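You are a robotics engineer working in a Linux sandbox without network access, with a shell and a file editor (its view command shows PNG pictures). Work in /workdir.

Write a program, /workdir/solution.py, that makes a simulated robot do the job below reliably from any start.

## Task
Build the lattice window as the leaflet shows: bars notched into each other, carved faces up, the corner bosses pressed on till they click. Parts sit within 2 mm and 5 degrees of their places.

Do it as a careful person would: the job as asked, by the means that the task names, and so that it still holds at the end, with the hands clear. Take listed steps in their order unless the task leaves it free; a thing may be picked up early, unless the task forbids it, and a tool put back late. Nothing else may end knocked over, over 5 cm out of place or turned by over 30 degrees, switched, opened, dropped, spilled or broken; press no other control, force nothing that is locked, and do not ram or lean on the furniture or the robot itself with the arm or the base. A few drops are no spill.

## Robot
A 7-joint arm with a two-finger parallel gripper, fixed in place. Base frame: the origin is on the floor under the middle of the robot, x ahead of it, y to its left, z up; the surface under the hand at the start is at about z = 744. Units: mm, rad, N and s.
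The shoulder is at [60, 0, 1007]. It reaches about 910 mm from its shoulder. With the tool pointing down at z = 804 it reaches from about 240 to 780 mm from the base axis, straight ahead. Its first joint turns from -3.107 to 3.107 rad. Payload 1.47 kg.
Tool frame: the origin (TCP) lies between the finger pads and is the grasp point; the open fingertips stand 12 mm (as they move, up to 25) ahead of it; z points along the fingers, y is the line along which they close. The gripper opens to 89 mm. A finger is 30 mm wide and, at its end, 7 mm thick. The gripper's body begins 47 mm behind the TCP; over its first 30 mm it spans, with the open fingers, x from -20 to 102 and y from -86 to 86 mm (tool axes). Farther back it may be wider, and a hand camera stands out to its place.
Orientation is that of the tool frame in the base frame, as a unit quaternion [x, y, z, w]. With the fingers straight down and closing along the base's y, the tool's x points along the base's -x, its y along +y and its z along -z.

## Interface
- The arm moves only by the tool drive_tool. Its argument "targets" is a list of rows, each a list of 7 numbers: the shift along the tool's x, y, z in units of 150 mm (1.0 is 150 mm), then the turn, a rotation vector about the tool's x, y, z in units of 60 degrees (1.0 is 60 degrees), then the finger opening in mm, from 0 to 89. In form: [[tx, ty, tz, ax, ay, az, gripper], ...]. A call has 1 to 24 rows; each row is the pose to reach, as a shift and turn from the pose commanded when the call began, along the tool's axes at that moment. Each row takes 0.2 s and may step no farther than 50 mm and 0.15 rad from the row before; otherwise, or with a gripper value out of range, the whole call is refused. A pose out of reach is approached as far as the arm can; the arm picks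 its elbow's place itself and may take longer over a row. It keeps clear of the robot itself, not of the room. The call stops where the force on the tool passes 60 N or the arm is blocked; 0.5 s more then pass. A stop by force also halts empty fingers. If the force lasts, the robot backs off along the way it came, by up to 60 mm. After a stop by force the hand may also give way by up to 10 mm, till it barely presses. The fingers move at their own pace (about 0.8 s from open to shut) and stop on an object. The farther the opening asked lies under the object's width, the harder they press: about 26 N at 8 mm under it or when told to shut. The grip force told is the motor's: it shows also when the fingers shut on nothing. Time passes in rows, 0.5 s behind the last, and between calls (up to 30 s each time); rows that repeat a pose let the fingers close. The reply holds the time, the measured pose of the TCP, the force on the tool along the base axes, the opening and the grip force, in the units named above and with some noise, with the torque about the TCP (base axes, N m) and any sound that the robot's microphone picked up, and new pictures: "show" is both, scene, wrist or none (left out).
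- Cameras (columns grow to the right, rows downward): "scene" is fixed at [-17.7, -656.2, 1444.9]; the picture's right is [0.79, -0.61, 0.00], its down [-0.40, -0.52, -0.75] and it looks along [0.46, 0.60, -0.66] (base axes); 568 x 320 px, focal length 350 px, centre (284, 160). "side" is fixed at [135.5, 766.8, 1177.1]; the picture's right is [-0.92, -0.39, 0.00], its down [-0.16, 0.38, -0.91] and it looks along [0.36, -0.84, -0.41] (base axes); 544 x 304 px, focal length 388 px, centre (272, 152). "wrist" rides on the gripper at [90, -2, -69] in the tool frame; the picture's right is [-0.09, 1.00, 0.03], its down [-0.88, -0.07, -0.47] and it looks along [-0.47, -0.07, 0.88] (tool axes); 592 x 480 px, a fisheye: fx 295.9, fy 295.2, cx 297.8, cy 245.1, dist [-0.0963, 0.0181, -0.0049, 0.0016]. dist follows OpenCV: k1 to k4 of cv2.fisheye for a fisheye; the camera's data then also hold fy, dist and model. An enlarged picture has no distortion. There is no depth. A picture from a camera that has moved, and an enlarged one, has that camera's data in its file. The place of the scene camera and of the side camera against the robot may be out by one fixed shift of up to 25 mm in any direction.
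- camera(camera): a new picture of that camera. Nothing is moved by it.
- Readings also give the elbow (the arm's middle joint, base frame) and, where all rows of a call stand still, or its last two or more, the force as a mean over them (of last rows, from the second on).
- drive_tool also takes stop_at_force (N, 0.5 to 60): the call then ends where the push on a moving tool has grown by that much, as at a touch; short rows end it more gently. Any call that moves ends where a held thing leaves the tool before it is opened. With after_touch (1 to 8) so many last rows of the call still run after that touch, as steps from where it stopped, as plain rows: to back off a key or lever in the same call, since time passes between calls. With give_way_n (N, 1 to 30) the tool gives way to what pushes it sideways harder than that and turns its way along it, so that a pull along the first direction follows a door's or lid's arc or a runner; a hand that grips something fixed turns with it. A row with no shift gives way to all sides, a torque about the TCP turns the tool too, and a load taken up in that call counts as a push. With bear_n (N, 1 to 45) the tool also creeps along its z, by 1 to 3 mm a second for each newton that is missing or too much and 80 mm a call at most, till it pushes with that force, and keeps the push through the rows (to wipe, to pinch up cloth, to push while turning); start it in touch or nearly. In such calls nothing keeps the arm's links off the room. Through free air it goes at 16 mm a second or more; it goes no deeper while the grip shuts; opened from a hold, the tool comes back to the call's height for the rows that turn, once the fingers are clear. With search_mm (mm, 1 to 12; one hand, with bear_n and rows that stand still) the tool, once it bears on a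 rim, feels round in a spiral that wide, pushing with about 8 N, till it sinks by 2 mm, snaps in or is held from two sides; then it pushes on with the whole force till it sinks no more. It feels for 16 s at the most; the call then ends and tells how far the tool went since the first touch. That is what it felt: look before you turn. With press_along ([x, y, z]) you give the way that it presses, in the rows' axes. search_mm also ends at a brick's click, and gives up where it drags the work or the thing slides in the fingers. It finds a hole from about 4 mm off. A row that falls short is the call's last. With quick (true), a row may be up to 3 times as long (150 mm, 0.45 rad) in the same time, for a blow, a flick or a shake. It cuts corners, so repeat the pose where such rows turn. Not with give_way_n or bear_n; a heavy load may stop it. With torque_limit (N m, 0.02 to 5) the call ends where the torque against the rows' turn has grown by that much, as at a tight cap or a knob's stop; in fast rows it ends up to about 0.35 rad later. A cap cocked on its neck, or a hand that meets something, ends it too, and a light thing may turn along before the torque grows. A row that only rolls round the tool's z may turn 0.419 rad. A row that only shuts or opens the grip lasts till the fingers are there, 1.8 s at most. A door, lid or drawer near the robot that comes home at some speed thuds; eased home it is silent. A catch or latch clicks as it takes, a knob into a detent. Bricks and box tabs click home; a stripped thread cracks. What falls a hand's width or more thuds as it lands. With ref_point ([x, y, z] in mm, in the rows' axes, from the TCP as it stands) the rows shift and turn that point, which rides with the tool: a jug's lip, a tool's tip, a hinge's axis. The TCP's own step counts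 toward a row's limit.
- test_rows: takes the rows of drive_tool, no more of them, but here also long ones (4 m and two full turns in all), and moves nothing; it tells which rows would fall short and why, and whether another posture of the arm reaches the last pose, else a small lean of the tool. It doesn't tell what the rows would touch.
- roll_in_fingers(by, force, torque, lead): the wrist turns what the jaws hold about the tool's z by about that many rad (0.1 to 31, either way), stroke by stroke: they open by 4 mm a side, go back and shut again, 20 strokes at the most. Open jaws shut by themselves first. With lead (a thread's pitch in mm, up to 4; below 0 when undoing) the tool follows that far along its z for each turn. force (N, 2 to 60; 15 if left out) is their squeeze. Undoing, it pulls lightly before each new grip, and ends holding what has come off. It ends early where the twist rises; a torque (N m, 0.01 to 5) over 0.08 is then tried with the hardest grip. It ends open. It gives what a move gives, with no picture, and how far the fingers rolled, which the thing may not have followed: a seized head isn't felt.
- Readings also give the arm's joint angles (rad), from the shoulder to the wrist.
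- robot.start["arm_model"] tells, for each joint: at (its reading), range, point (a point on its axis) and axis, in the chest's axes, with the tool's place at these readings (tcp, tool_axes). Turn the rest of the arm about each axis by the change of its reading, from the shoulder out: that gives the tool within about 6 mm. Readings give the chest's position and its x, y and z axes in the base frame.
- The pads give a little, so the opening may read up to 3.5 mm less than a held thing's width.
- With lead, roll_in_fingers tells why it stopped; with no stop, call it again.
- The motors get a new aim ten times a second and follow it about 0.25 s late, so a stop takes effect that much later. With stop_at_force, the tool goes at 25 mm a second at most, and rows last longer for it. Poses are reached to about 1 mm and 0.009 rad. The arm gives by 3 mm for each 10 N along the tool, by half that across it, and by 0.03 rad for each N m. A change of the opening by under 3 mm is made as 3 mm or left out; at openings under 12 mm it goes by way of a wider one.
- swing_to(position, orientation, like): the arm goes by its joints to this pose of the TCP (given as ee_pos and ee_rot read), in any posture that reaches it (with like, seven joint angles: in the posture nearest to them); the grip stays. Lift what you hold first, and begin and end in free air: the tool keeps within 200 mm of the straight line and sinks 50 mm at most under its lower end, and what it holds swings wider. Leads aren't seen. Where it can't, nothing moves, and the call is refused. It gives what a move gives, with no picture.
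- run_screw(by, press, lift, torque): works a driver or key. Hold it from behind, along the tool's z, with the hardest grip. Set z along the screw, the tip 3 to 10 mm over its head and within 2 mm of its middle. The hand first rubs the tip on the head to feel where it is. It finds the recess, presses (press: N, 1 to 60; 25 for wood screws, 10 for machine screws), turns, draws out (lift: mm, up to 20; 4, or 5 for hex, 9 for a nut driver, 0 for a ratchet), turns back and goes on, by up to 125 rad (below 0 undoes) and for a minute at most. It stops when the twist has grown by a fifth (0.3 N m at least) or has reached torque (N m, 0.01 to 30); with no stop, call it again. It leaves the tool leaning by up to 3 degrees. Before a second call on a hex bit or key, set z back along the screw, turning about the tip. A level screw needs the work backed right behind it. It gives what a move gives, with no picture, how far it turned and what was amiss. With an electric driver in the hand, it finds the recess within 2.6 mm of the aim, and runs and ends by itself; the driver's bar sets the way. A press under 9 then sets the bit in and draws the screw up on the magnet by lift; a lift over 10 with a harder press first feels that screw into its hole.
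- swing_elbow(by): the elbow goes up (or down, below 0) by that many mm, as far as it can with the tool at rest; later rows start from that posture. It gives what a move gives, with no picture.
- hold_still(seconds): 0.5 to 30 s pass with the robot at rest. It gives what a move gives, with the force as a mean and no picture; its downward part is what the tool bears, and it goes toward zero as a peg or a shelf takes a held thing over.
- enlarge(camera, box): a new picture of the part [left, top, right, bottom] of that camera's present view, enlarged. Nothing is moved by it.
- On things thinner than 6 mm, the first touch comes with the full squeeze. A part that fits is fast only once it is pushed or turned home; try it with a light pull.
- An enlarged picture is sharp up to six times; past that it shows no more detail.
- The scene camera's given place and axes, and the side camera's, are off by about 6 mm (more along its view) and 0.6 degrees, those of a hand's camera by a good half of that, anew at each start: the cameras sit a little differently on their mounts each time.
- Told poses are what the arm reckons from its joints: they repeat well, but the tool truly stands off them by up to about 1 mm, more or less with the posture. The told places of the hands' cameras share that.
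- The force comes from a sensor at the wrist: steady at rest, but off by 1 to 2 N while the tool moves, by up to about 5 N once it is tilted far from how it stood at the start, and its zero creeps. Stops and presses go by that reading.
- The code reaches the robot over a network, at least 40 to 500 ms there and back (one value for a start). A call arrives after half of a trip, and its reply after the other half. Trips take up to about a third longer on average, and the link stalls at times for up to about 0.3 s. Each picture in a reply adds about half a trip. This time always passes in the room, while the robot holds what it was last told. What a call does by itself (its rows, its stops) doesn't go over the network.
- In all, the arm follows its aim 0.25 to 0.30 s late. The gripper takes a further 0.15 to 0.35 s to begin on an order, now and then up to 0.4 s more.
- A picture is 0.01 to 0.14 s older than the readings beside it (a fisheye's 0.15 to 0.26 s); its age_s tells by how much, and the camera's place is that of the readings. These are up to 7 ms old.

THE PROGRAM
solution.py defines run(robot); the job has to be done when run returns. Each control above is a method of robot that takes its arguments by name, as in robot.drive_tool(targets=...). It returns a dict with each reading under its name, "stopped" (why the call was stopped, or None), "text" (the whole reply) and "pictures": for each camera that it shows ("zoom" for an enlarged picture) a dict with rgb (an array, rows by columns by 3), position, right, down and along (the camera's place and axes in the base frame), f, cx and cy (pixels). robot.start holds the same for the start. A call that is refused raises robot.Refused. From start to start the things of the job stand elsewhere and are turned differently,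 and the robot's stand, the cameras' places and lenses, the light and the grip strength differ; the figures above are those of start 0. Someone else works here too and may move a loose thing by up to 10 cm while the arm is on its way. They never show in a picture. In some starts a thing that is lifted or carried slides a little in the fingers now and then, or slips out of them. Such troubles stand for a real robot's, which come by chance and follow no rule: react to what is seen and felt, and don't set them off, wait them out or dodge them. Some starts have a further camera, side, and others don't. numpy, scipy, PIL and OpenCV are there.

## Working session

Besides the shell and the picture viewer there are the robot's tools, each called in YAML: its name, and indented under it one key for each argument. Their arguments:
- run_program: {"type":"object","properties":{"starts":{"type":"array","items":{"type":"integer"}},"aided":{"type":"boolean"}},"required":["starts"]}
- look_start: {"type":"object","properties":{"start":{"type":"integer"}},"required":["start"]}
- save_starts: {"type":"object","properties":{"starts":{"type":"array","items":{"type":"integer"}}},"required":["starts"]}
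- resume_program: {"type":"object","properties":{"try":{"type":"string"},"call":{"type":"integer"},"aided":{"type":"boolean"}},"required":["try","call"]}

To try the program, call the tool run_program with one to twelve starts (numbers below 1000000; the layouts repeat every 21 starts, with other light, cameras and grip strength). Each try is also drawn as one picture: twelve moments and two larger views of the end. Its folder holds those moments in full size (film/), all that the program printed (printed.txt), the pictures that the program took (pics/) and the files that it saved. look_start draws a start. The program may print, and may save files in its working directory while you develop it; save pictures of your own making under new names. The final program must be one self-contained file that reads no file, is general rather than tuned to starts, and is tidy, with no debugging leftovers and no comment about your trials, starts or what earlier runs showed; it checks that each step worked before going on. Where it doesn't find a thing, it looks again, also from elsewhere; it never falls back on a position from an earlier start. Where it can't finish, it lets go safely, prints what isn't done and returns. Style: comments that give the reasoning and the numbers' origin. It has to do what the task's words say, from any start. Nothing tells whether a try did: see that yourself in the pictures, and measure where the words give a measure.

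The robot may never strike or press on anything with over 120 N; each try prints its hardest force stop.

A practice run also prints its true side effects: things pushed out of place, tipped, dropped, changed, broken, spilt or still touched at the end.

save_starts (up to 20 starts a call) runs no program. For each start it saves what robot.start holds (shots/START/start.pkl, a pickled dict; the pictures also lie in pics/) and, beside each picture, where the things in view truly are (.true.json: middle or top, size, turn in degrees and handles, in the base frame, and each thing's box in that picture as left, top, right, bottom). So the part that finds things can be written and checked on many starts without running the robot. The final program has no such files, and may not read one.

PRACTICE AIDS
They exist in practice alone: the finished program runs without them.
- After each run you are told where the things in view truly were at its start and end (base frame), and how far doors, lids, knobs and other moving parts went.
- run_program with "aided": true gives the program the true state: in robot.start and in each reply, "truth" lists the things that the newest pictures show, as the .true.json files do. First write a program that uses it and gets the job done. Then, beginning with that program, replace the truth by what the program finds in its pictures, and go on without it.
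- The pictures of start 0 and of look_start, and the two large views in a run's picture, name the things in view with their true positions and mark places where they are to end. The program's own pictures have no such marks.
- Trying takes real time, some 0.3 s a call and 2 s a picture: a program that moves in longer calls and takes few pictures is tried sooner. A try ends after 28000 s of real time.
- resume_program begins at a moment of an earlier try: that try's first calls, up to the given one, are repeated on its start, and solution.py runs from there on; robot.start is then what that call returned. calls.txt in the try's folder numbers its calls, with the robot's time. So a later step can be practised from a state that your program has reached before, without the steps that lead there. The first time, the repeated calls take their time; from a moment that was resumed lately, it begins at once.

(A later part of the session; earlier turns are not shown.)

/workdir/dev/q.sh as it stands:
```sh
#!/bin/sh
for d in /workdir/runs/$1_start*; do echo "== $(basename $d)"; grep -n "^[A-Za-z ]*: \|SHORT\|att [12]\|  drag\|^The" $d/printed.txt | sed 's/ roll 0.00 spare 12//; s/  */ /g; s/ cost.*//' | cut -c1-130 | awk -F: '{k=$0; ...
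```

```bash
cd /workdir; dev/q.sh 028
```

```text
== 028_start21
134:dark bar: HEMMED
171: drag frame [ 1.79 26.94 -0. ] [-26.73 -0.49 -0.53 0. 0.01 -0. ] [-0.1 -2.1 0.4]
172:dark bar: it lay hemmed in, and room had to be made
181:PICK dark bar [ 463.6 -167.87 748.7 ] att 2 bench along -39 pitch 0.59 bite 5.4
193:PICK dark bar [ 420.57 -200.27 829.34] att 1 bench along -5 pitch -0.88 bite 8.1
194: SHORT [ 4.8 8.13 4.72 81.41 -37.39 -78.46] [ 2.09 1.94 -1.75 3.02 1.52 1.26 -0.15] [ 0.5 0. -0.1]
195: SHORT [ 18.1 21.03 22.2 266.83 -169.33 -298.83] [ 2.1 1.95 -1.74 3.02 1.51 1.26 -0.13] [ 0.2 -0.2 0.1]
196: SHORT [ 17.49 21.02 21.31 266.93 -168.17 -296.62] [ 2.11 1.95 -1.74 3.02 1.51 1.26 -0.13] [ 0. -0.2 0.1]
197: SHORT [ 17.52 20.93 21.34 266.93 -168.17 -296.62] [ 2.11 1.95 -1.74 3.02 1.51 1.26 -0.13] [ 0.1 -0.3 0. ]
198: SHORT [ 17.52 20.93 21.34 266.93 -168.17 -296.62] [ 2.11 1.95 -1.74 3.02 1.51 1.26 -0.13] [ 0.1 -0.2 0. ]
199: SHORT [ 17.52 20.93 21.34 266.93 -168.17 -296.62] [ 2.11 1.95 -1.74 3.02 1.51 1.26 -0.13] [ 0. -0.3 0. ]
200: SHORT [ 17.52 20.93 21.34 266.93 -168.17 -296.62] [ 2.11 1.95 -1.74 3.02 1.51 1.26 -0.13] [ 0. -0.3 0.1]
201: SHORT [ 17.52 20.93 21.34 266.93 -168.17 -296.62] [ 2.11 1.95 -1.74 3.02 1.51 1.26 -0.13] [ 0. -0.1 0.2]
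203:dark bar: the arm can't get there
204: SHORT [ 0.11 0.44 6.39 1.32 -3.07 -0.36] [ 2.15 2.06 -1.95 3.02 1.29 1.39 -0.09] [ 0.1 -0.4 -0.1]
217:PICK dark bar [ 421.19 -199.46 829.34] att 1 bench along 5 pitch 0.79 bite 9.1
306:pale bar: HEMMED
334: drag frame [15.13 22.37 -0. ] [ 0.45 -27.27 -0.54 0. -0. -0. ] [-0.5 -1.4 2. ]
335:pale bar: it lay hemmed in, and room had to be made
371:pale bar: it is no longer where it lay
457: drag frame [-22.37 15.12 -0. ] [-26.33 0.04 -0.32 0. -0. 0. ] [ 0.2 -2.7 1.8]
458:pale bar: it lay hemmed in, and room had to be made
470: drag pale bar [ -1.92 -26.93 0. ] [-0.23 27.19 -0.06 0. 0. 0. ] [ 0.1 -0.1 -0.1]
471:pale bar: it lay hemmed in, and room had to be made
479: drag pale bar [-26.92 2.04 0. ] [ 0.03 -26.74 -0.36 -0. -0. -0. ] [-0.2 -0.4 -0.3]
480:pale bar: it lay hemmed in, and room had to be made
488:PICK pale bar [ 439.47 -167.49 747.96] att 2 bench along -71 pitch -0.98 bite 5.7
489: SHORT [ 93.54 -12.16 -55.54 13.93 -244.77 -122.52] [-0.15 -2.01 -1.33 3.16 -1.26 1.28 -0.17] [ 0. -0.2 -0.6]
490: SHORT [ 92.03 -10.12 -54.45 12.21 -236.02 -114.31] [-0.18 -2.01 -1.36 3.16 -1.28 1.27 -0.18] [-0.2 -0.5 -0.6]
491: SHORT [ 92.03 -9.37 -53.42 16.58 -236.28 -109.72] [-0.17 -2.02 -1.37 3.16 -1.29 1.28 -0.17] [0.3 0.1 0. ]
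492: SHORT [ 91.07 -8.28 -52.19 20.12 -236.44 -107.84] [-0.16 -2.01 -1.38 3.15 -1.3 1.27 -0.17] [-0.2 -0.3 -0.6]
493: SHORT [ 90.02 -8.34 -51.6 22.17 -228.35 -106.68] [-0.19 -2.02 -1.41 3.16 -1.31 1.27 -0.19] [-0.1 -0.3 -0.8]
494: SHORT [ 89.3 -6.94 -50.75 21.23 -228.37 -104.91] [-0.18 -2.01 -1.41 3.16 -1.31 1.26 -0.19] [-0.2 -0.2 -0.5]
495: SHORT [ 88.51 -7.23 -50.12 22.17 -228.35 -106.68] [-0.19 -2.01 -1.42 3.16 -1.32 1.26 -0.19] [ 0. -0.2 -0.6]
496: SHORT [ 87.71 -6.34 -49.02 24.97 -221.48 -102.89] [-0.21 -2.02 -1.45 3.16 -1.34 1.27 -0.2 ] [ 0.1 -0.3 -0.5]
498:pale bar: the arm can't get there
508:PICK pale bar [ 439.33 -167.51 748. ] att 2 bench along -71 pitch -0.98 bite 5.7
509: SHORT [ 98.05 -10.65 -68.81 17.38 -229.68 -136.23] [-0.21 -2.02 -1.25 3.16 -1.15 1.27 -0.24] [ 0. -0.5 -0.6]
510: SHORT [ 97.48 -9.18 -67.56 17.35 -222.88 -127.15] [-0.22 -2.01 -1.28 3.16 -1.16 1.26 -0.24] [-0.3 -0.4 -0.5]
511: SHORT [ 96.59 -7.89 -66.24 20.13 -221.08 -127.91] [-0.22 -2.02 -1.3 3.16 -1.18 1.26 -0.24] [ 0.1 -0.5 -0.8]
512: SHORT [ 94.54 -6.95 -64.66 24.53 -217. -118.74] [-0.24 -2.01 -1.33 3.16 -1.19 1.26 -0.25] [ 0. -0.6 -0.6]
513: SHORT [ 92.8 -6.02 -63.16 24.59 -215.14 -118.68] [-0.24 -2.02 -1.35 3.16 -1.21 1.26 -0.25] [ 0.1 -0.2 -0.6]
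514: SHORT [ 91.96 -3.96 -61.43 26.64 -206.31 -117.54] [-0.26 -2.01 -1.38 3.16 -1.23 1.25 -0.27] [-0.1 -0.4 -0.8]
515: SHORT [ 89.77 -3.25 -59.17 28.41 -206.39 -116.6 ] [-0.26 -2.02 -1.41 3.16 -1.25 1.26 -0.27] [ 0.1 -0.3 -0.7]
516: SHORT [ 88.73 -2.93 -58.2 27.42 -204.67 -110.28] [-0.27 -2.01 -1.42 3.16 -1.26 1.25 -0.27] [ 0.3 -0.6 -0.8]
518:pale bar: the arm can't get there
527: drag pale bar [-24.34 -11.69 0. ] [27.37 0.34 -0.06 0. 0. -0. ] [-0.4 -0.4 -0.2]
528:pale bar: it lay hemmed in, and room had to be made
561:PICK pale bar [ 437.55 -178.15 748.7 ] att 2 bench along -39 pitch 0.69 bite 5.2
572:PICK pale bar [ 440.21 -180.3 829.34] att 1 bench along 5 pitch 0.79 bite 9.2
573: SHORT [ 50.91 -78.75 78.47 -119.29 1031.3 1626.51] [-0.56 -0.67 -0.19 3.06 1.1 0.53 -2.16] [ 0.1 -0.6 -0.6]
574: SHORT [ 48.61 -75.49 68.74 -151.52 905.03 1500.62] [-0.99 -0.8 0.38 3.06 1.3 0.74 -2.27] [ 0.1 -0.5 -1. ]
575: SHORT [ 46.16 -73.18 67.65 -153.23 887.75 1483.02] [-0.98 -0.81 0.39 3.06 1.29 0.73 -2.26] [-0.3 -0.1 -0.4]
576: SHORT [ 9.78 -25.12 53.83 -218.95 415.85 806.85] [-0.94 -0.84 0.81 2.95 1.05 0.43 -2.33] [ 0. -0.3 -0.4]
577: SHORT [ 9.69 -25.07 53.92 -217.95 417.56 806.64] [-0.94 -0.84 0.81 2.95 1.05 0.43 -2.33] [-0.1 -0.3 -0.4]
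578: SHORT [ 9.69 -25.07 53.92 -220.24 416.52 809.1 ] [-0.94 -0.84 0.81 2.95 1.05 0.43 -2.33] [-0.1 -0.2 -0.6]
579: SHORT [ 9.69 -25.07 53.92 -220.24 416.52 809.1 ] [-0.94 -0.84 0.81 2.95 1.05 0.43 -2.33] [-0.2 -0.3 -0.5]
580: SHORT [ 9.69 -25.07 53.92 -220.24 416.52 809.1 ] [-0.94 -0.84 0.81 2.95 1.05 0.43 -2.33] [-0.2 -0.2 -0.6]
582:pale bar: the arm can't get there
583: SHORT [ 0. 0. 50. 0. 0. 0.] [-0.94 -0.84 0.81 2.95 1.05 0.43 -2.33] [-0.3 -0.4 -0.4]
584: SHORT [ 0. 0. 50. 0. 0. 0.] [-0.94 -0.84 0.81 2.95 1.05 0.43 -2.33] [-0.2 -0.3 -0.5]
585: SHORT [ 0. 0. 50. 2.92 0.15 -1.83] [-0.94 -0.84 0.81 2.95 1.05 0.43 -2.33] [-0.2 -0.3 -0.5]
586: SHORT [ 0. -0. 50. 0. 0. 0.] [-0.94 -0.84 0.81 2.95 1.05 0.43 -2.33] [-0.1 -0.2 -0.5]
587: SHORT [ 0. -0. 50. 2.92 0.15 -1.83] [-0.94 -0.84 0.81 2.95 1.05 0.43 -2.33] [-0.2 -0.3 -0.5]
588: SHORT [ 0. -0. 50. 2.92 0.15 -1.83] [-0.94 -0.84 0.81 2.95 1.05 0.43 -2.33] [-0.2 -0.2 -0.6]
589: SHORT [ 0. -0. 50. 2.92 0.15 -1.83] [-0.94 -0.84 0.81 2.95 1.05 0.43 -2.33] [-0.2 -0.1 -0.5]
590: SHORT [ 0. -0. 50. 2.92 0.15 -1.83] [-0.94 -0.84 0.81 2.95 1.05 0.43 -2.33] [-0.2 -0.3 -0.5]
591: SHORT [ -101.48 135.66 186.41 -576.77 261.5 -1260.51] [-0.94 -0.84 0.81 2.95 1.05 0.43 -2.33] [-0.3 -0.2 -0.4]
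592: SHORT [ -101.48 135.66 186.41 -576.77 261.5 -1260.51] [-0.94 -0.84 0.81 2.95 1.05 0.43 -2.33] [-0.2 -0.2 -0.4]
593: SHORT [ -101.48 135.66 186.41 -576.77 261.5 -1260.51] [-0.94 -0.84 0.81 2.95 1.05 0.43 -2.33] [-0.2 -0.1 -0.4]
594: SHORT [ -101.48 135.66 186.41 -576.77 261.5 -1260.51] [-0.94 -0.84 0.81 2.95 1.05 0.43 -2.33] [-0.1 -0.2 -0.5]
595: SHORT [ -101.48 135.66 186.41 -576.77 261.5 -1260.51] [-0.94 -0.84 0.81 2.95 1.05 0.43 -2.33] [-0.2 -0.3 -0.6]
596: SHORT [ -101.48 135.66 186.41 -576.77 261.5 -1260.51] [-0.94 -0.84 0.81 2.95 1.05 0.43 -2.33] [-0.2 -0.2 -0.5]
   (+1)
598: SHORT [ -101.48 135.66 186.41 -576.77 261.5 -1260.51] [-0.94 -0.84 0.81 2.95 1.05 0.43 -2.33] [-0.2 -0.3 -0.4]
604: SHORT [ -35.27 -57.97 135.36 -596.57 114.07 -802.56] [-0.94 -0.84 0.81 2.95 1.05 0.43 -2.33] [-0.3 -0.3 -0.6]
605: SHORT [ -35.27 -57.97 135.36 -596.57 114.07 -802.56] [-0.94 -0.84 0.81 2.95 1.05 0.43 -2.33] [ 0. -0.3 -0.6]
606: SHORT [ -35.27 -57.97 135.36 -596.57 114.07 -802.56] [-0.94 -0.84 0.81 2.95 1.05 0.43 -2.33] [-0.1 -0.2 -0.5]
607: SHORT [ -35.27 -57.97 135.36 -596.57 114.07 -802.56] [-0.94 -0.84 0.81 2.95 1.05 0.43 -2.33] [ 0.1 -0.3 -0.5]
608: SHORT [ -35.27 -57.97 135.36 -596.57 114.07 -802.56] [-0.94 -0.84 0.81 2.95 1.05 0.43 -2.33] [-0.1 -0.2 -0.5]
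609: SHORT [ -35.27 -57.97 135.36 -596.57 114.07 -802.56] [-0.94 -0.84 0.81 2.95 1.05 0.43 -2.33] [-0.2 -0.2 -0.5]
610: SHORT [ -35.27 -57.97 135.36 -596.57 114.07 -802.56] [-0.94 -0.84 0.81 2.95 1.05 0.43 -2.33] [-0.2 -0.2 -0.7]
611: SHORT [ -35.27 -57.97 135.36 -596.57 114.07 -802.56] [-0.94 -0.84 0.81 2.95 1.05 0.43 -2.33] [-0.2 -0.3 -0.5]
618:PICK pale bar [ 440.58 -179.93 829.34] att 1 bench along -5 pitch -0.88 bite 8.2
619: SHORT [ 44.69 49.97 46.13 489.2 252.51 -1990.13] [-0.94 -0.84 0.81 2.95 1.05 0.43 -2.33] [-0.2 -0.4 -0.7]
620: SHORT [ 50.56 46.65 49.59 530.93 242.36 -2071.88] [-0.94 -0.84 0.81 2.95 1.05 0.43 -2.33] [ 0. -0.3 -0.5]
621: SHORT [ 56.1 42.57 53.14 574.01 229.23 -2152.88] [-0.94 -0.84 0.81 2.95 1.05 0.43 -2.33] [-0.1 -0.3 -0.6]
622: SHORT [ 56.1 42.57 53.14 574.01 229.23 -2152.88] [-0.94 -0.84 0.81 2.95 1.05 0.43 -2.33] [-0.1 -0.3 -0.4]
623: SHORT [ 56.1 42.57 53.14 574.01 229.23 -2152.88] [-0.94 -0.84 0.81 2.95 1.05 0.43 -2.33] [-0.2 -0.2 -0.7]
624: SHORT [ 56.1 42.57 53.14 574.01 229.23 -2152.88] [-0.94 -0.84 0.81 2.95 1.05 0.43 -2.33] [-0.2 -0.3 -0.5]
625: SHORT [ 56.1 42.57 53.14 574.01 229.23 -2152.88] [-0.94 -0.84 0.81 2.95 1.05 0.43 -2.33] [-0.2 -0.2 -0.7]
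626: SHORT [ 56.1 42.57 53.14 574.01 229.23 -2152.88] [-0.94 -0.84 0.81 2.95 1.05 0.43 -2.33] [-0.2 -0.3 -0.5]
628:pale bar: the arm can't get there
629: SHORT [ 0. 0. 50. -2.92 -0.15 1.83] [-0.94 -0.84 0.81 2.95 1.05 0.43 -2.33] [-0.2 -0.4 -0.6]
630: SHORT [ 0. 0. 50. -2.92 -0.15 1.83] [-0.94 -0.84 0.81 2.95 1.05 0.43 -2.33] [-0.1 -0.3 -0.6]
631: SHORT [ 0. 0. 50. 0. -0. 0.] [-0.94 -0.84 0.81 2.95 1.05 0.43 -2.33] [-0.1 -0.2 -0.6]
632: SHORT [ 0. 0. 50. -2.92 -0.15 1.83] [-0.94 -0.84 0.81 2.95 1.05 0.43 -2.33] [-0.2 -0.4 -0.5]
633: SHORT [ 0. 0. 50. 0. -0. 0.] [-0.94 -0.84 0.81 2.95 1.05 0.43 -2.33] [-0.1 -0.2 -0.7]
634: SHORT [ 0. 0. 50. -2.92 -0.15 1.83] [-0.94 -0.84 0.81 2.95 1.05 0.43 -2.33] [-0.2 -0.3 -0.5]
635: SHORT [ 0. 0. 50. -2.92 -0.15 1.83] [-0.94 -0.84 0.81 2.95 1.05 0.43 -2.33] [-0.1 -0.3 -0.6]
636: SHORT [ 0. 0. 50. 0. -0. 0.] [-0.94 -0.84 0.81 2.95 1.05 0.43 -2.33] [-0.3 -0.4 -0.5]
637: SHORT [ -101.2 136.03 186.12 -579.08 263.38 -1257.43] [-0.94 -0.84 0.81 2.95 1.05 0.43 -2.33] [-0.3 -0.3 -0.4]
638: SHORT [ -101.2 136.03 186.12 -576.85 261.15 -1259.44] [-0.94 -0.84 0.81 2.95 1.05 0.43 -2.33] [-0.4 -0.2 -0.4]
639: SHORT [ -101.2 136.03 186.12 -579.08 263.38 -1257.43] [-0.94 -0.84 0.81 2.95 1.05 0.43 -2.33] [-0.2 -0.2 -0.5]
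640: SHORT [ -101.2 136.03 186.12 -579.08 263.38 -1257.43] [-0.94 -0.84 0.81 2.95 1.05 0.43 -2.33] [-0.3 -0.3 -0.6]
641: SHORT [ -101.2 136.03 186.12 -579.08 263.38 -1257.43] [-0.94 -0.84 0.81 2.95 1.05 0.43 -2.33] [-0.1 -0.5 -0.7]
642: SHORT [ -101.2 136.03 186.12 -579.08 263.38 -1257.43] [-0.94 -0.84 0.81 2.95 1.05 0.43 -2.33] [-0.1 -0.3 -0.5]
643: SHORT [ -101.2 136.03 186.12 -576.85 261.15 -1259.44] [-0.94 -0.84 0.81 2.95 1.05 0.43 -2.33] [-0.1 -0.4 -0.7]
644: SHORT [ -101.2 136.03 186.12 -579.08 263.38 -1257.43] [-0.94 -0.84 0.81 2.95 1.05 0.43 -2.33] [-0.2 -0.3 -0.7]
650: SHORT [ -35.68 -57.83 135.36 -599.22 115.29 -799.56] [-0.94 -0.84 0.81 2.95 1.05 0.43 -2.33] [-0.1 -0.3 -0.5]
651: SHORT [ -35.68 -57.83 135.36 -599.22 115.29 -799.56] [-0.94 -0.84 0.81 2.95 1.05 0.43 -2.33] [-0.1 -0.2 -0.6]
652: SHORT [ -35.68 -57.83 135.36 -599.22 115.29 -799.56] [-0.94 -0.84 0.81 2.95 1.05 0.43 -2.33] [-0.1 -0.3 -0.5]
653: SHORT [ -35.68 -57.83 135.36 -599.22 115.29 -799.56] [-0.94 -0.84 0.81 2.95 1.05 0.43 -2.33] [-0.2 -0.3 -0.5]
654: SHORT [ -35.68 -57.83 135.36 -599.22 115.29 -799.56] [-0.94 -0.84 0.81 2.95 1.05 0.43 -2.33] [-0.2 -0.3 -0.6]
655: SHORT [ -35.68 -57.83 135.36 -596.59 113.71 -801.42] [-0.94 -0.84 0.81 2.95 1.05 0.43 -2.33] [-0.2 -0.2 -0.6]
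656: SHORT [ -35.68 -57.83 135.36 -596.59 113.71 -801.42] [-0.94 -0.84 0.81 2.95 1.05 0.43 -2.33] [-0.1 -0.5 -0.4]
657: SHORT [ -35.68 -57.83 135.36 -596.59 113.71 -801.42] [-0.94 -0.84 0.81 2.95 1.05 0.43 -2.33] [-0.2 -0.4 -0.5]
664:PICK pale bar [ 440.62 -180.03 829.35] att 1 bench along -5 pitch -0.88 bite 8.2
665: SHORT [ 44.6 49.97 46.06 487.19 255.27 -1988.26] [-0.94 -0.84 0.81 2.95 1.05 0.43 -2.33] [-0.1 -0.2 -0.4]
666: SHORT [ 50.46 46.67 49.52 529.01 245.22 -2070.02] [-0.94 -0.84 0.81 2.95 1.05 0.43 -2.33] [-0.1 -0.4 -0.4]
667: SHORT [ 56. 42.6 53.07 572.19 232.21 -2151.03] [-0.94 -0.84 0.81 2.95 1.05 0.43 -2.33] [-0.1 -0.4 -0.5]
668: SHORT [ 56. 42.6 53.07 572.19 232.21 -2151.03] [-0.94 -0.84 0.81 2.95 1.05 0.43 -2.33] [-0.3 -0.3 -0.5]
669: SHORT [ 56. 42.6 53.07 574.01 229.79 -2153.42] [-0.94 -0.84 0.81 2.95 1.05 0.43 -2.33] [ 0. -0.3 -0.5]
670: SHORT [ 56. 42.6 53.07 572.19 232.21 -2151.03] [-0.94 -0.84 0.81 2.95 1.05 0.43 -2.33] [-0.1 -0.3 -0.4]
671: SHORT [ 56. 42.6 53.07 572.19 232.21 -2151.03] [-0.94 -0.84 0.81 2.95 1.05 0.43 -2.33] [-0.2 -0.3 -0.4]
672: SHORT [ 56. 42.6 53.07 572.19 232.21 -2151.03] [-0.94 -0.84 0.81 2.95 1.05 0.43 -2.33] [-0.2 -0.4 -0.3]
674:pale bar: the arm can't get there
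675: SHORT [-0. 0. 50. 2.19 0.11 -1.37] [-0.94 -0.84 0.81 2.95 1.05 0.43 -2.33] [-0.1 -0.2 -0.5]
676: SHORT [-0. -0. 50. 2.19 0.11 -1.37] [-0.94 -0.84 0.81 2.95 1.05 0.43 -2.33] [-0.1 -0.3 -0.5]
677: SHORT [-0. -0. 50. 2.19 0.11 -1.37] [-0.94 -0.84 0.81 2.95 1.05 0.43 -2.33] [ 0. -0.3 -0.5]
678: SHORT [-0. -0. 50. 2.19 0.11 -1.37] [-0.94 -0.84 0.81 2.95 1.05 0.43 -2.33] [-0.1 -0.4 -0.5]
679: SHORT [-0. 0. 50. 2.19 0.11 -1.37] [-0.94 -0.84 0.81 2.95 1.05 0.43 -2.33] [-0.2 -0.4 -0.4]
680: SHORT [-0. 0. 50. 2.19 0.11 -1.37] [-0.94 -0.84 0.81 2.95 1.05 0.43 -2.33] [-0.1 -0.5 -0.5]
681: SHORT [-0. 0. 50. 2.19 0.11 -1.37] [-0.94 -0.84 0.81 2.95 1.05 0.43 -2.33] [ 0. -0.4 -0.6]
682: SHORT [-0. 0. 50. 2.19 0.11 -1.37] [-0.94 -0.84 0.81 2.95 1.05 0.43 -2.33] [-0.1 -0.2 -0.4]
683: SHORT [ -101.19 136. 186.17 -576.84 261.17 -1259.51] [-0.94 -0.84 0.81 2.95 1.05 0.43 -2.33] [-0.2 -0.5 -0.4]
684: SHORT [ -101.19 136. 186.17 -576.84 261.17 -1259.51] [-0.94 -0.84 0.81 2.95 1.05 0.43 -2.33] [-0.2 -0.3 -0.6]
685: SHORT [ -101.19 136. 186.17 -576.84 261.17 -1259.51] [-0.94 -0.84 0.81 2.95 1.05 0.43 -2.33] [-0.1 -0.3 -0.3]
686: SHORT [ -101.19 136. 186.17 -576.84 261.17 -1259.51] [-0.94 -0.84 0.81 2.95 1.05 0.43 -2.33] [-0.1 -0.5 -0.6]
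687: SHORT [ -101.19 136. 186.17 -576.84 261.17 -1259.51] [-0.94 -0.84 0.81 2.95 1.05 0.43 -2.33] [-0.2 -0.3 -0.4]
688: SHORT [ -101.19 136. 186.17 -576.84 261.17 -1259.51] [-0.94 -0.84 0.81 2.95 1.05 0.43 -2.33] [ 0. -0.3 -0.5]
689: SHORT [ -101.19 136. 186.17 -576.84 261.17 -1259.51] [-0.94 -0.84 0.81 2.95 1.05 0.43 -2.33] [-0.1 -0.4 -0.6]
690: SHORT [ -101.19 136. 186.17 -576.84 261.17 -1259.51] [-0.94 -0.84 0.81 2.95 1.05 0.43 -2.33] [-0.1 -0.3 -0.6]
696: SHORT [ -35.69 -57.94 135.36 -596.59 113.77 -801.59] [-0.94 -0.84 0.81 2.95 1.05 0.43 -2.33] [ 0. -0.3 -0.4]
697: SHORT [ -35.69 -57.94 135.36 -596.59 113.77 -801.59] [-0.94 -0.84 0.81 2.95 1.05 0.43 -2.33] [ 0. -0.4 -0.7]
698: SHORT [ -35.69 -57.94 135.36 -596.59 113.77 -801.59] [-0.94 -0.84 0.81 2.95 1.05 0.43 -2.33] [-0.3 -0.3 -0.4]
699: SHORT [ -35.69 -57.94 135.36 -596.59 113.77 -801.59] [-0.94 -0.84 0.81 2.95 1.05 0.43 -2.33] [-0.1 -0.2 -0.6]
700: SHORT [ -35.69 -57.94 135.36 -596.59 113.77 -801.59] [-0.94 -0.84 0.81 2.95 1.05 0.43 -2.33] [ 0. -0.4 -0.5]
701: SHORT [ -35.69 -57.94 135.36 -596.59 113.77 -801.59] [-0.94 -0.84 0.81 2.95 1.05 0.43 -2.33] [-0.1 -0.2 -0.5]
702: SHORT [ -35.69 -57.94 135.36 -596.59 113.77 -801.59] [-0.94 -0.84 0.81 2.95 1.05 0.43 -2.33] [-0.1 -0.2 -0.6]
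703: SHORT [ -35.69 -57.94 135.36 -596.59 113.77 -801.59] [-0.94 -0.84 0.81 2.95 1.05 0.43 -2.33] [-0.1 -0.4 -0.6]
< truncated lines 153-160 >
...3] [-0.1 -0.3 -0.4]
718: SHORT [ 27.12 44.64 78.13 651.36 241.44 -2072.68] [-0.94 -0.84 0.81 2.95 1.05 0.43 -2.33] [-0.2 -0.5 -0.6]
720:pale bar: the arm can't get there
721: SHORT [ 0. 0. 50. 0. 0. 0.] [-0.94 -0.84 0.81 2.95 1.05 0.43 -2.33] [ 0. -0.3 -0.6]
722: SHORT [ 0. 0. 50. 0. 0. 0.] [-0.94 -0.84 0.81 2.95 1.05 0.43 -2.33] [-0.2 -0.5 -0.5]
723: SHORT [ 0. 0. 50. 0. 0. 0.] [-0.94 -0.84 0.81 2.95 1.05 0.43 -2.33] [-0.1 -0.3 -0.6]
724: SHORT [ 0. 0. 50. 0. 0. 0.] [-0.94 -0.84 0.81 2.95 1.05 0.43 -2.33] [-0.1 -0.3 -0.5]
725: SHORT [ 0. 0. 50. 0. 0. 0.] [-0.94 -0.84 0.81 2.95 1.05 0.43 -2.33] [-0.2 -0.4 -0.6]
726: SHORT [ 0. 0. 50. 0. 0. 0.] [-0.94 -0.84 0.81 2.95 1.05 0.43 -2.33] [ 0. -0.3 -0.6]
727: SHORT [ 0. 0. 50. 0. 0. 0.] [-0.94 -0.84 0.81 2.95 1.05 0.43 -2.33] [-0.1 -0.3 -0.6]
   (+1)
729: SHORT [ -101.2 136. 186.18 -576.84 261.17 -1259.52] [-0.94 -0.84 0.81 2.95 1.05 0.43 -2.33] [ 0. -0.4 -0.7]
730: SHORT [ -101.2 136. 186.18 -576.84 261.17 -1259.52] [-0.94 -0.84 0.81 2.95 1.05 0.43 -2.33] [ 0. -0.4 -0.6]
731: SHORT [ -101.2 136. 186.18 -576.84 261.17 -1259.52] [-0.94 -0.84 0.81 2.95 1.05 0.43 -2.33] [-0.2 -0.5 -0.6]
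732: SHORT [ -101.2 136. 186.18 -576.84 261.17 -1259.52] [-0.94 -0.84 0.81 2.95 1.05 0.43 -2.33] [-0.1 -0.4 -0.6]
733: SHORT [ -101.2 136. 186.18 -576.84 261.17 -1259.52] [-0.94 -0.84 0.81 2.95 1.05 0.43 -2.33] [-0.2 -0.4 -0.7]
734: SHORT [ -101.2 136. 186.18 -576.84 261.17 -1259.52] [-0.94 -0.84 0.81 2.95 1.05 0.43 -2.33] [ 0. -0.4 -0.6]
735: SHORT [ -101.2 136. 186.18 -576.84 261.17 -1259.52] [-0.94 -0.84 0.81 2.95 1.05 0.43 -2.33] [-0.3 -0.4 -0.5]
736: SHORT [ -101.2 136. 186.18 -576.84 261.17 -1259.52] [-0.94 -0.84 0.81 2.95 1.05 0.43 -2.33] [-0.2 -0.4 -0.6]
742: SHORT [ -35.39 -57.88 135.36 -599.21 115.52 -800.28] [-0.94 -0.84 0.81 2.95 1.05 0.43 -2.33] [-0.2 -0.4 -0.6]
743: SHORT [ -35.39 -57.88 135.36 -596.58 113.94 -802.14] [-0.94 -0.84 0.81 2.95 1.05 0.43 -2.33] [ 0. -0.3 -0.6]
744: SHORT [ -35.39 -57.88 135.36 -599.21 115.52 -800.28] [-0.94 -0.84 0.81 2.95 1.05 0.43 -2.33] [ 0. -0.4 -0.6]
745: SHORT [ -35.39 -57.88 135.36 -599.21 115.52 -800.28] [-0.94 -0.84 0.81 2.95 1.05 0.43 -2.33] [-0.2 -0.5 -0.6]
746: SHORT [ -35.39 -57.88 135.36 -596.58 113.94 -802.14] [-0.94 -0.84 0.81 2.95 1.05 0.43 -2.33] [ 0. -0.4 -0.7]
747: SHORT [ -35.39 -57.88 135.36 -596.58 113.94 -802.14] [-0.94 -0.84 0.81 2.95 1.05 0.43 -2.33] [-0.1 -0.4 -0.7]
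748: SHORT [ -35.39 -57.88 135.36 -596.58 113.94 -802.14] [-0.94 -0.84 0.81 2.95 1.05 0.43 -2.33] [-0.1 -0.3 -0.7]
749: SHORT [ -35.39 -57.88 135.36 -596.58 113.94 -802.14] [-0.94 -0.84 0.81 2.95 1.05 0.43 -2.33] [-0.1 -0.3 -0.6]
756:PICK pale bar [ 440.6 -179.88 829.35] att 1 bench along 10 pitch 0.79 bite 5.6
757: SHORT [ 9.62 -25.05 53.93 -213.27 415.52 814.59] [-0.94 -0.84 0.81 2.95 1.05 0.43 -2.33] [-0.1 -0.5 -0.6]
758: SHORT [ 9.62 -25.05 53.93 -213.27 415.52 814.59] [-0.94 -0.84 0.81 2.95 1.05 0.43 -2.33] [-0.2 -0.4 -0.6]
759: SHORT [ 9.62 -25.05 53.93 -213.27 415.52 814.59] [-0.94 -0.84 0.81 2.95 1.05 0.43 -2.33] [ 0. -0.2 -0.5]
760: SHORT [ 9.62 -25.05 53.93 -213.27 415.52 814.59] [-0.94 -0.84 0.81 2.95 1.05 0.43 -2.33] [ 0. -0.3 -0.6]
761: SHORT [ 9.62 -25.05 53.93 -213.27 415.52 814.59] [-0.94 -0.84 0.81 2.95 1.05 0.43 -2.33] [-0.1 -0.4 -0.5]
762: SHORT [ 9.62 -25.05 53.93 -213.27 415.52 814.59] [-0.94 -0.84 0.81 2.95 1.05 0.43 -2.33] [-0.1 -0.3 -0.5]
763: SHORT [ 9.62 -25.05 53.93 -213.27 415.52 814.59] [-0.94 -0.84 0.81 2.95 1.05 0.43 -2.33] [-0.3 -0.3 -0.6]
764: SHORT [ 9.62 -25.05 53.93 -213.27 415.52 814.59] [-0.94 -0.84 0.81 2.95 1.05 0.43 -2.33] [ 0. -0.3 -0.5]
766:pale bar: the arm can't get there
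767: SHORT [ 0. 0. 50. 0. 0. 0.] [-0.94 -0.84 0.81 2.95 1.05 0.43 -2.33] [ 0. -0.3 -0.6]
768: SHORT [ 0. 0. 50. 0. 0. 0.] [-0.94 -0.84 0.81 2.95 1.05 0.43 -2.33] [-0.1 -0.4 -0.6]
769: SHORT [ 0. 0. 50. 0. 0. 0.] [-0.94 -0.84 0.81 2.95 1.05 0.43 -2.33] [-0.2 -0.3 -0.6]
770: SHORT [ 0. 0. 50. 0. 0. 0.] [-0.94 -0.84 0.81 2.95 1.05 0.43 -2.33] [ 0. -0.3 -0.7]
771: SHORT [ 0. 0. 50. 0. 0. 0.] [-0.94 -0.84 0.81 2.95 1.05 0.43 -2.33] [-0.2 -0.3 -0.5]
772: SHORT [ 0. 0. 50. 0. 0. 0.] [-0.94 -0.84 0.81 2.95 1.05 0.43 -2.33] [ 0. -0.4 -0.7]
773: SHORT [ 0. 0. 50. 0. 0. 0.] [-0.94 -0.84 0.81 2.95 1.05 0.43 -2.33] [-0.1 -0.2 -0.5]
774: SHORT [ 0. 0. 50. 0. 0. 0.] [-0.94 -0.84 0.81 2.95 1.05 0.43 -2.33] [-0.1 -0.3 -0.6]
775: SHORT [ -101.17 135.99 186.18 -576.84 261.18 -1259.54] [-0.94 -0.84 0.81 2.95 1.05 0.43 -2.33] [-0.1 -0.3 -0.5]
   (+1)
777: SHORT [ -101.17 135.99 186.18 -579.07 263.41 -1257.53] [-0.94 -0.84 0.81 2.95 1.05 0.43 -2.33] [-0.1 -0.3 -0.5]
   (+1)
779: SHORT [ -101.17 135.99 186.18 -579.07 263.41 -1257.53] [-0.94 -0.84 0.81 2.95 1.05 0.43 -2.33] [ 0. -0.5 -0.5]
780: SHORT [ -101.17 135.99 186.18 -576.84 261.18 -1259.54] [-0.94 -0.84 0.81 2.95 1.05 0.43 -2.33] [-0.1 -0.3 -0.6]
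781: SHORT [ -101.17 135.99 186.18 -579.07 263.41 -1257.53] [-0.94 -0.84 0.81 2.95 1.05 0.43 -2.33] [-0.2 -0.2 -0.6]
782: SHORT [ -101.17 135.99 186.18 -579.07 263.41 -1257.53] [-0.94 -0.84 0.81 2.95 1.05 0.43 -2.33] [-0.1 -0.2 -0.4]
788: SHORT [ -35.71 -57.8 135.36 -599.22 115.26 -799.44] [-0.94 -0.84 0.81 2.95 1.05 0.43 -2.33] [ 0. -0.2 -0.6]
789: SHORT [ -35.71 -57.8 135.36 -596.59 113.68 -801.31] [-0.94 -0.84 0.81 2.95 1.05 0.43 -2.33] [-0.1 -0.2 -0.5]
790: SHORT [ -35.71 -57.8 135.36 -596.59 113.68 -801.31] [-0.94 -0.84 0.81 2.95 1.05 0.43 -2.33] [-0.2 -0.3 -0.5]
791: SHORT [ -35.71 -57.8 135.36 -596.59 113.68 -801.31] [-0.94 -0.84 0.81 2.95 1.05 0.43 -2.33] [-0.2 -0.3 -0.6]
792: SHORT [ -35.71 -57.8 135.36 -596.59 113.68 -801.31] [-0.94 -0.84 0.81 2.95 1.05 0.43 -2.33] [-0.1 -0.2 -0.6]
793: SHORT [ -35.71 -57.8 135.36 -596.59 113.68 -801.31] [-0.94 -0.84 0.81 2.95 1.05 0.43 -2.33] [-0.1 -0.2 -0.4]
794: SHORT [ -35.71 -57.8 135.36 -599.22 115.26 -799.44] [-0.94 -0.84 0.81 2.95 1.05 0.43 -2.33] [-0.1 -0.3 -0.4]
795: SHORT [ -35.71 -57.8 135.36 -596.59 113.68 -801.31] [-0.94 -0.84 0.81 2.95 1.05 0.43 -2.33] [-0.3 -0.3 -0.5]
802:PICK pale bar [ 440.6 -180.02 829.36] att 1 bench along 5 pitch 0.79 bite 9.2
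803: SHORT [ 9.65 -25.26 53.93 -215.42 416.71 811.05] [-0.94 -0.84 0.81 2.95 1.05 0.43 -2.33] [-0.1 -0.2 -0.5]
804: SHORT [ 9.65 -25.26 53.93 -217.72 415.67 813.51] [-0.94 -0.84 0.81 2.95 1.05 0.43 -2.33] [ 0. -0.2 -0.5]
805: SHORT [ 9.65 -25.26 53.93 -217.72 415.67 813.51] [-0.94 -0.84 0.81 2.95 1.05 0.43 -2.33] [-0.3 -0.3 -0.4]
806: SHORT [ 9.65 -25.26 53.93 -217.72 415.67 813.51] [-0.94 -0.84 0.81 2.95 1.05 0.43 -2.33] [ 0.1 -0.2 -0.4]
807: SHORT [ 9.65 -25.26 53.93 -215.42 416.71 811.05] [-0.94 -0.84 0.81 2.95 1.05 0.43 -2.33] [-0.1 -0.2 -0.5]
808: SHORT [ 9.65 -25.26 53.93 -217.72 415.67 813.51] [-0.94 -0.84 0.81 2.95 1.05 0.43 -2.33] [-0.1 -0.2 -0.4]
809: SHORT [ 9.65 -25.26 53.93 -217.72 415.67 813.51] [-0.94 -0.84 0.81 2.95 1.05 0.43 -2.33] [-0.1 -0.2 -0.6]
810: SHORT [ 9.65 -25.26 53.93 -215.42 416.71 811.05] [-0.94 -0.84 0.81 2.95 1.05 0.43 -2.33] [ 0. -0.1 -0.5]
812:pale bar: the arm can't get there
813: SHORT [ 0. 0. 50. 0. 0. 0.] [-0.94 -0.84 0.81 2.95 1.05 0.43 -2.33] [ 0. -0.3 -0.6]
814: SHORT [ 0. 0. 50. 0. 0. 0.] [-0.94 -0.84 0.81 2.95 1.05 0.43 -2.33] [-0.1 -0.3 -0.6]
815: SHORT [ 0. 0. 50. 0. 0. 0.] [-0.94 -0.84 0.81 2.95 1.05 0.43 -2.33] [-0.2 -0.2 -0.5]
816: SHORT [ 0. 0. 50. 0. 0. 0.] [-0.94 -0.84 0.81 2.95 1.05 0.43 -2.33] [-0.1 -0.2 -0.4]
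817: SHORT [ 0. 0. 50. 0. 0. 0.] [-0.94 -0.84 0.81 2.95 1.05 0.43 -2.33] [-0.1 -0.3 -0.3]
818: SHORT [ 0. 0. 50. 0. 0. 0.] [-0.94 -0.84 0.81 2.95 1.05 0.43 -2.33] [-0.2 -0.3 -0.5]
819: SHORT [ 0. 0. 50. 0. 0. 0.] [-0.94 -0.84 0.81 2.95 1.05 0.43 -2.33] [ 0. -0.2 -0.5]
820: SHORT [ 0. 0. 50. 0. 0. 0.] [-0.94 -0.84 0.81 2.95 1.05 0.43 -2.33] [-0.1 -0.2 -0.6]
821: SHORT [ -101.17 136. 186.17 -576.84 261.18 -1259.53] [-0.94 -0.84 0.81 2.95 1.05 0.43 -2.33] [-0.3 -0.2 -0.5]
822: SHORT [ -101.17 136. 186.17 -576.84 261.18 -1259.53] [-0.94 -0.84 0.81 2.95 1.05 0.43 -2.33] [-0.4 -0.1 -0.6]
823: SHORT [ -101.17 136. 186.17 -579.08 263.4 -1257.52] [-0.94 -0.84 0.81 2.95 1.05 0.43 -2.33] [-0.1 -0.2 -0.5]
824: SHORT [ -101.17 136. 186.17 -576.84 261.18 -1259.53] [-0.94 -0.84 0.81 2.95 1.05 0.43 -2.33] [ 0. -0.3 -0.4]
825: SHORT [ -101.17 136. 186.17 -579.08 263.4 -1257.52] [-0.94 -0.84 0.81 2.95 1.05 0.43 -2.33] [-0.1 -0.1 -0.6]
826: SHORT [ -101.17 136. 186.17 -576.84 261.18 -1259.53] [-0.94 -0.84 0.81 2.95 1.05 0.43 -2.33] [-0.1 -0.1 -0.5]
827: SHORT [ -101.17 136. 186.17 -576.84 261.18 -1259.53] [-0.94 -0.84 0.81 2.95 1.05 0.43 -2.33] [-0.2 -0.2 -0.4]
828: SHORT [ -101.17 136. 186.17 -576.84 261.18 -1259.53] [-0.94 -0.84 0.81 2.95 1.05 0.43 -2.33] [ 0. -0.1 -0.4]
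834: SHORT [ -35.67 -57.92 135.36 -599.22 115.35 -799.74] [-0.94 -0.84 0.81 2.95 1.05 0.43 -2.33] [-0.1 0. -0.5]
835: SHORT [ -35.67 -57.92 135.36 -596.59 113.77 -801.6 ] [-0.94 -0.84 0.81 2.95 1.05 0.43 -2.33] [-0.1 -0.2 -0.5]
836: SHORT [ -35.67 -57.92 135.36 -596.59 113.77 -801.6 ] [-0.94 -0.84 0.81 2.95 1.05 0.43 -2.33] [-0.1 -0.1 -0.5]
837: SHORT [ -35.67 -57.92 135.36 -596.59 113.77 -801.6 ] [-0.94 -0.84 0.81 2.95 1.05 0.43 -2.33] [-0.1 -0.2 -0.5]
838: SHORT [ -35.67 -57.92 135.36 -596.59 113.77 -801.6 ] [-0.94 -0.84 0.81 2.95 1.05 0.43 -2.33] [-0.1 -0.1 -0.5]
839: SHORT [ -35.67 -57.92 135.36 -596.59 113.77 -801.6 ] [-0.94 -0.84 0.81 2.95 1.05 0.43 -2.33] [-0.1 -0.1 -0.4]
840: SHORT [ -35.67 -57.92 135.36 -599.22 115.35 -799.74] [-0.94 -0.84 0.81 2.95 1.05 0.43 -2.33] [ 0. -0.2 -0.4]
841: SHORT [ -35.67 -57.92 135.36 -596.59 113.77 -801.6 ] [-0.94 -0.84 0.81 2.95 1.05 0.43 -2.33] [-0.1 -0.2 -0.4]
848:PICK pale bar [ 440.6 -179.88 829.37] att 1 bench along 5 pitch 0.79 bite 9.2
849: SHORT [ 9.61 -25.05 53.94 -213.1 415.62 814.76] [-0.94 -0.84 0.81 2.95 1.05 0.43 -2.33] [ 0. -0.3 -0.5]
850: SHORT [ 9.61 -25.05 53.94 -215.4 414.56 817.21] [-0.94 -0.84 0.81 2.95 1.05 0.43 -2.33] [ 0.1 -0.1 -0.5]
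851: SHORT [ 9.61 -25.05 53.94 -213.1 415.62 814.76] [-0.94 -0.84 0.81 2.95 1.05 0.43 -2.33] [-0.1 -0.2 -0.7]
852: SHORT [ 9.61 -25.05 53.94 -213.1 415.62 814.76] [-0.94 -0.84 0.81 2.95 1.05 0.43 -2.33] [-0.1 -0.2 -0.5]
853: SHORT [ 9.61 -25.05 53.94 -215.4 414.56 817.21] [-0.94 -0.84 0.81 2.95 1.05 0.43 -2.33] [-0.1 -0.2 -0.5]
854: SHORT [ 9.61 -25.05 53.94 -213.1 415.62 814.76] [-0.94 -0.84 0.81 2.95 1.05 0.43 -2.33] [-0.1 -0.3 -0.6]
855: SHORT [ 9.61 -25.05 53.94 -215.4 414.56 817.21] [-0.94 -0.84 0.81 2.95 1.05 0.43 -2.33] [ 0. 0. -0.4]
856: SHORT [ 9.61 -25.05 53.94 -213.1 415.62 814.76] [-0.94 -0.84 0.81 2.95 1.05 0.43 -2.33] [-0.2 -0.1 -0.5]
858:pale bar: the arm can't get there
859: SHORT [ 0. 0. 50. 0. 0. 0.] [-0.94 -0.84 0.81 2.95 1.05 0.43 -2.33] [ 0. -0.1 -0.6]
860: SHORT [ 0. 0. 50. 0. 0. 0.] [-0.94 -0.84 0.81 2.95 1.05 0.43 -2.33] [ 0. -0.2 -0.4]
861: SHORT [ 0. 0. 50. 0. 0. 0.] [-0.94 -0.84 0.81 2.95 1.05 0.43 -2.33] [ 0.1 -0.1 -0.6]
862: SHORT [ 0. 0. 50. 0. 0. 0.] [-0.94 -0.84 0.81 2.95 1.05 0.43 -2.33] [-0.1 -0.1 -0.6]
863: SHORT [ 0. 0. 50. 0. 0. 0.] [-0.94 -0.84 0.81 2.95 1.05 0.43 -2.33] [-0.2 -0.1 -0.4]
864: SHORT [ 0. 0. 50. 0. 0. 0.] [-0.94 -0.84 0.81 2.95 1.05 0.43 -2.33] [-0.1 -0.1 -0.5]
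865: SHORT [ 0. 0. 50. 0. 0. 0.] [-0.94 -0.84 0.81 2.95 1.05 0.43 -2.33] [-0.1 -0.2 -0.5]
866: SHORT [ 0. 0. 50. 0. 0. 0.] [-0.94 -0.84 0.81 2.95 1.05 0.43 -2.33] [ 0. -0.1 -0.5]
867: SHORT [ -101.18 136. 186.18 -576.84 261.17 -1259.52] [-0.94 -0.84 0.81 2.95 1.05 0.43 -2.33] [-0.1 -0.1 -0.6]
868: SHORT [ -101.18 136. 186.18 -576.84 261.17 -1259.52] [-0.94 -0.84 0.81 2.95 1.05 0.43 -2.33] [-0.1 -0.1 -0.4]
869: SHORT [ -101.18 136. 186.18 -576.84 261.17 -1259.52] [-0.94 -0.84 0.81 2.95 1.05 0.43 -2.33] [-0.1 -0.1 -0.6]
870: SHORT [ -101.18 136. 186.18 -579.08 263.4 -1257.51] [-0.94 -0.84 0.81 2.95 1.05 0.43 -2.33] [ 0.1 -0.1 -0.5]
871: SHORT [ -101.18 136. 186.18 -576.84 261.17 -1259.52] [-0.94 -0.84 0.81 2.95 1.05 0.43 -2.33] [-0.2 -0.2 -0.4]
872: SHORT [ -101.18 136. 186.18 -579.08 263.4 -1257.51] [-0.94 -0.84 0.81 2.95 1.05 0.43 -2.33] [-0.1 -0.1 -0.5]
873: SHORT [ -101.18 136. 186.18 -576.84 261.17 -1259.52] [-0.94 -0.84 0.81 2.95 1.05 0.43 -2.33] [ 0. -0.2 -0.5]
874: SHORT [ -101.18 136. 186.18 -579.08 263.4 -1257.51] [-0.94 -0.84 0.81 2.95 1.05 0.43 -2.33] [-0.1 -0.2 -0.4]
880: SHORT [ -35.72 -57.8 135.36 -599.22 115.26 -799.43] [-0.94 -0.84 0.81 2.95 1.05 0.43 -2.33] [-0.2 -0.2 -0.5]
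881: SHORT [ -35.72 -57.8 135.36 -596.59 113.67 -801.3 ] [-0.94 -0.84 0.81 2.95 1.05 0.43 -2.33] [-0.1 -0.2 -0.4]
882: SHORT [ -35.72 -57.8 135.36 -596.59 113.67 -801.3 ] [-0.94 -0.84 0.81 2.95 1.05 0.43 -2.33] [-0.1 -0.2 -0.3]
883: SHORT [ -35.72 -57.8 135.36 -596.59 113.67 -801.3 ] [-0.94 -0.84 0.81 2.95 1.05 0.43 -2.33] [-0.1 -0.1 -0.5]
884: SHORT [ -35.72 -57.8 135.36 -596.59 113.67 -801.3 ] [-0.94 -0.84 0.81 2.95 1.05 0.43 -2.33] [-0.3 -0.2 -0.5]
885: SHORT [ -35.72 -57.8 135.36 -596.59 113.67 -801.3 ] [-0.94 -0.84 0.81 2.95 1.05 0.43 -2.33] [ 0. -0.2 -0.5]
886: SHORT [ -35.72 -57.8 135.36 -596.59 113.67 -801.3 ] [-0.94 -0.84 0.81 2.95 1.05 0.43 -2.33] [ 0. -0.1 -0.5]
887: SHORT [ -35.72 -57.8 135.36 -596.59 113.67 -801.3 ] [-0.94 -0.84 0.81 2.95 1.05 0.43 -2.33] [-0.2 -0.1 -0.5]
894:Stopped: a pale bar wouldn't go in
895: SHORT [ 0. 0. 50. 0. 0. 0.] [-0.94 -0.84 0.81 2.95 1.05 0.43 -2.33] [-0.1 -0.2 -0.6]
896: SHORT [ 0. 0. 50. 0. 0. 0.] [-0.94 -0.84 0.81 2.95 1.05 0.43 -2.33] [-0.2 -0.1 -0.7]
897: SHORT [ 0. 0. 50. 0. 0. 0.] [-0.94 -0.84 0.81 2.95 1.05 0.43 -2.33] [-0.2 -0.1 -0.5]
898: SHORT [ 0. 0. 50. 0. 0. 0.] [-0.94 -0.84 0.81 2.95 1.05 0.43 -2.33] [-0.3 -0.1 -0.6]
899: SHORT [ 0. 0. 50. 0. 0. 0.] [-0.94 -0.84 0.81 2.95 1.05 0.43 -2.33] [ 0. -0.1 -0.5]
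900: SHORT [ 0. 0. 50. 0. 0. 0.] [-0.94 -0.84 0.81 2.95 1.05 0.43 -2.33] [-0.2 -0.2 -0.5]
901: SHORT [ 0. 0. 50. 0. 0. 0.] [-0.94 -0.84 0.81 2.95 1.05 0.43 -2.33] [-0.1 -0.3 -0.6]
902: SHORT [ 0. 0. 50. 0. 0. 0.] [-0.94 -0.84 0.81 2.95 1.05 0.43 -2.33] [-0.1 -0.1 -0.6]
903:Not in place: 1 x pale bar, 1 x crest, 2 x side moulding, 2 x cross moulding, 4 x boss
== 028_start6
82:dark bar: HEMMED
110: drag frame [-2.13 26.92 -0. ] [-27.17 -0.07 -0.12 0. -0. -0. ] [ 0.7 -0.5 0.1]
111:dark bar: it lay hemmed in, and room had to be made
224:pale bar: HEMMED
256: drag frame [-2.11 26.92 -0. ] [-27.13 -0.5 -0.16 -0. 0. -0. ] [ 0.7 -1. -1.2]
257:pale bar: it lay hemmed in, and room had to be made
393:side moulding: HEMMED
433: drag frame [11.69 24.34 -0. ] [ 0.01 -26.79 -0.84 0. -0. -0. ] [-0.4 -2. 1.9]
434:side moulding: it lay hemmed in, and room had to be made
583:boss: TIPPED
668:boss: it catches on the way into its seat
718:boss: it isn't to be seen at its seat
743:PICK boss [380.89 35.62 773.21] att 2 bench along -5 pitch 0.98 bite 5.1
754:PICK boss [420.88 -41.53 741.44] att 1 bench along 5 pitch 0.20 bite 6.9
769:boss: it is no longer where it lay
840:boss: TIPPED
878:PICK boss [ 639.89 -148.47 741.16] att 1 bench along 5 pitch 0.20 bite 6.0
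893:boss: it is no longer where it lay
955:The lattice window is built.
```

```bash
cd /workdir; cat > dev/q.sh <<'E'
#!/bin/sh
for d in /workdir/runs/$1_start*; do echo "== $(basename $d) SHORT $(grep -c SHORT $d/printed.txt)"; grep -n "^[A-Za-z ]*: \|att [12]\|  drag\|^The\|^swing" $d/printed.txt | sed 's/ roll 0.00 spare 12//; s/  */ /g; s/ cost.*//' | cut -c1-90 | awk -F: '{k=$0; sub(/^[0-9]*:/,"",k); if(k==p){n++}else{if(n)print "   (+" n ")"; n=0; print}; p=k}' | head -${2:-30}; done
E
sed -n '584,622p' runs/028_start6/printed.txt | cut -c1-150 | sed 's/  */ /g' | grep "second\|PICK\|confirm"; sed -n '754,770p;878,894p' runs/028_start6/printed.txt | cut -c1-110 | sed 's/  */ /g' | grep "put\|confirm"; sed -n '771,800p;895,925p' runs/028_start6/printed.txt | grep "PICK" | cut -c1-50
```

```text
 confirm boss [ 676.04 -129.59 738.15] [-0.23 -0.61 0. -0.03] 0.83
 confirm boss [ 556.76 -130.88 774.28] [-0.42 2.91 3.62 -0.04] 0.19
 second boss [ 541.63 -140.35 742.62] up [0.3 0.27 0.91] low 0.8 1.0 0.93
 second boss [ 543.93 -140.6 742.5 ] up [-0.41 0.31 0.86] low -0.0 0.92 0.85
 second boss [ 544.08 -140.55 742.35] up [-0.49 0.19 0.85] low -0.3 0.86 0.87
 second boss [ 543.52 -138.97 737.64] up [ 0.34 -0.21 -0.92] low -1.1 0.83 0.81
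 second boss [ 540.55 -137.38 737.75] up [-0.02 0.94 -0.34] low -3.4 0.55 0.44
 second boss [ 540.53 -137.47 737.83] up [-0.03 0.94 -0.35] low -3.3 0.54 0.46
 second boss [ 545.09 -141.94 741.22] up [ 0.08 1. -0.04] low -0.2 0.52 0.45
 second boss [ 544.84 -142.23 741.17] up [-0.11 0.99 -0.06] low -0.3 0.52 0.44
 confirm boss [420.88 -41.53 741.44] [-0.36 -0.43 -2.48 -0. ] 0.98
 confirm boss [419.97 -39.22 740.9 ] [ 0.08 0.21 -0.05 0.02] 0.91
 put [419.1 -57.83 736.85] [-0.42 -0.67 1.24 4.01 0.41 -0.52] [ 0.23 0.17 -0.07 2.65 -1.46 0.74 2.68]
 confirm boss [421.57 -61.86 738.15] [-5.2 -3.18 0. -0. ] 0.05
 confirm boss [ 639.89 -148.47 741.16] [ 0.23 -0.47 -0.2 0. ] 0.98
 confirm boss [ 639.69 -148.53 740.68] [-0.35 -0.15 -0.26 -0. ] 0.95
 put [ 658.34 -141.66 736.84] [-0.69 -0.2 0.66 -1.95 -2.35 1.08] [-0.83 0.76 0.5 1.85 0.88 0.52 -2.
 confirm boss [ 661.06 -138.7 738.15] [-1.88 6.14 0. 0.08] 0.83
PICK boss [ 656.68 -143.48  738.15] att 0 seat alo
```

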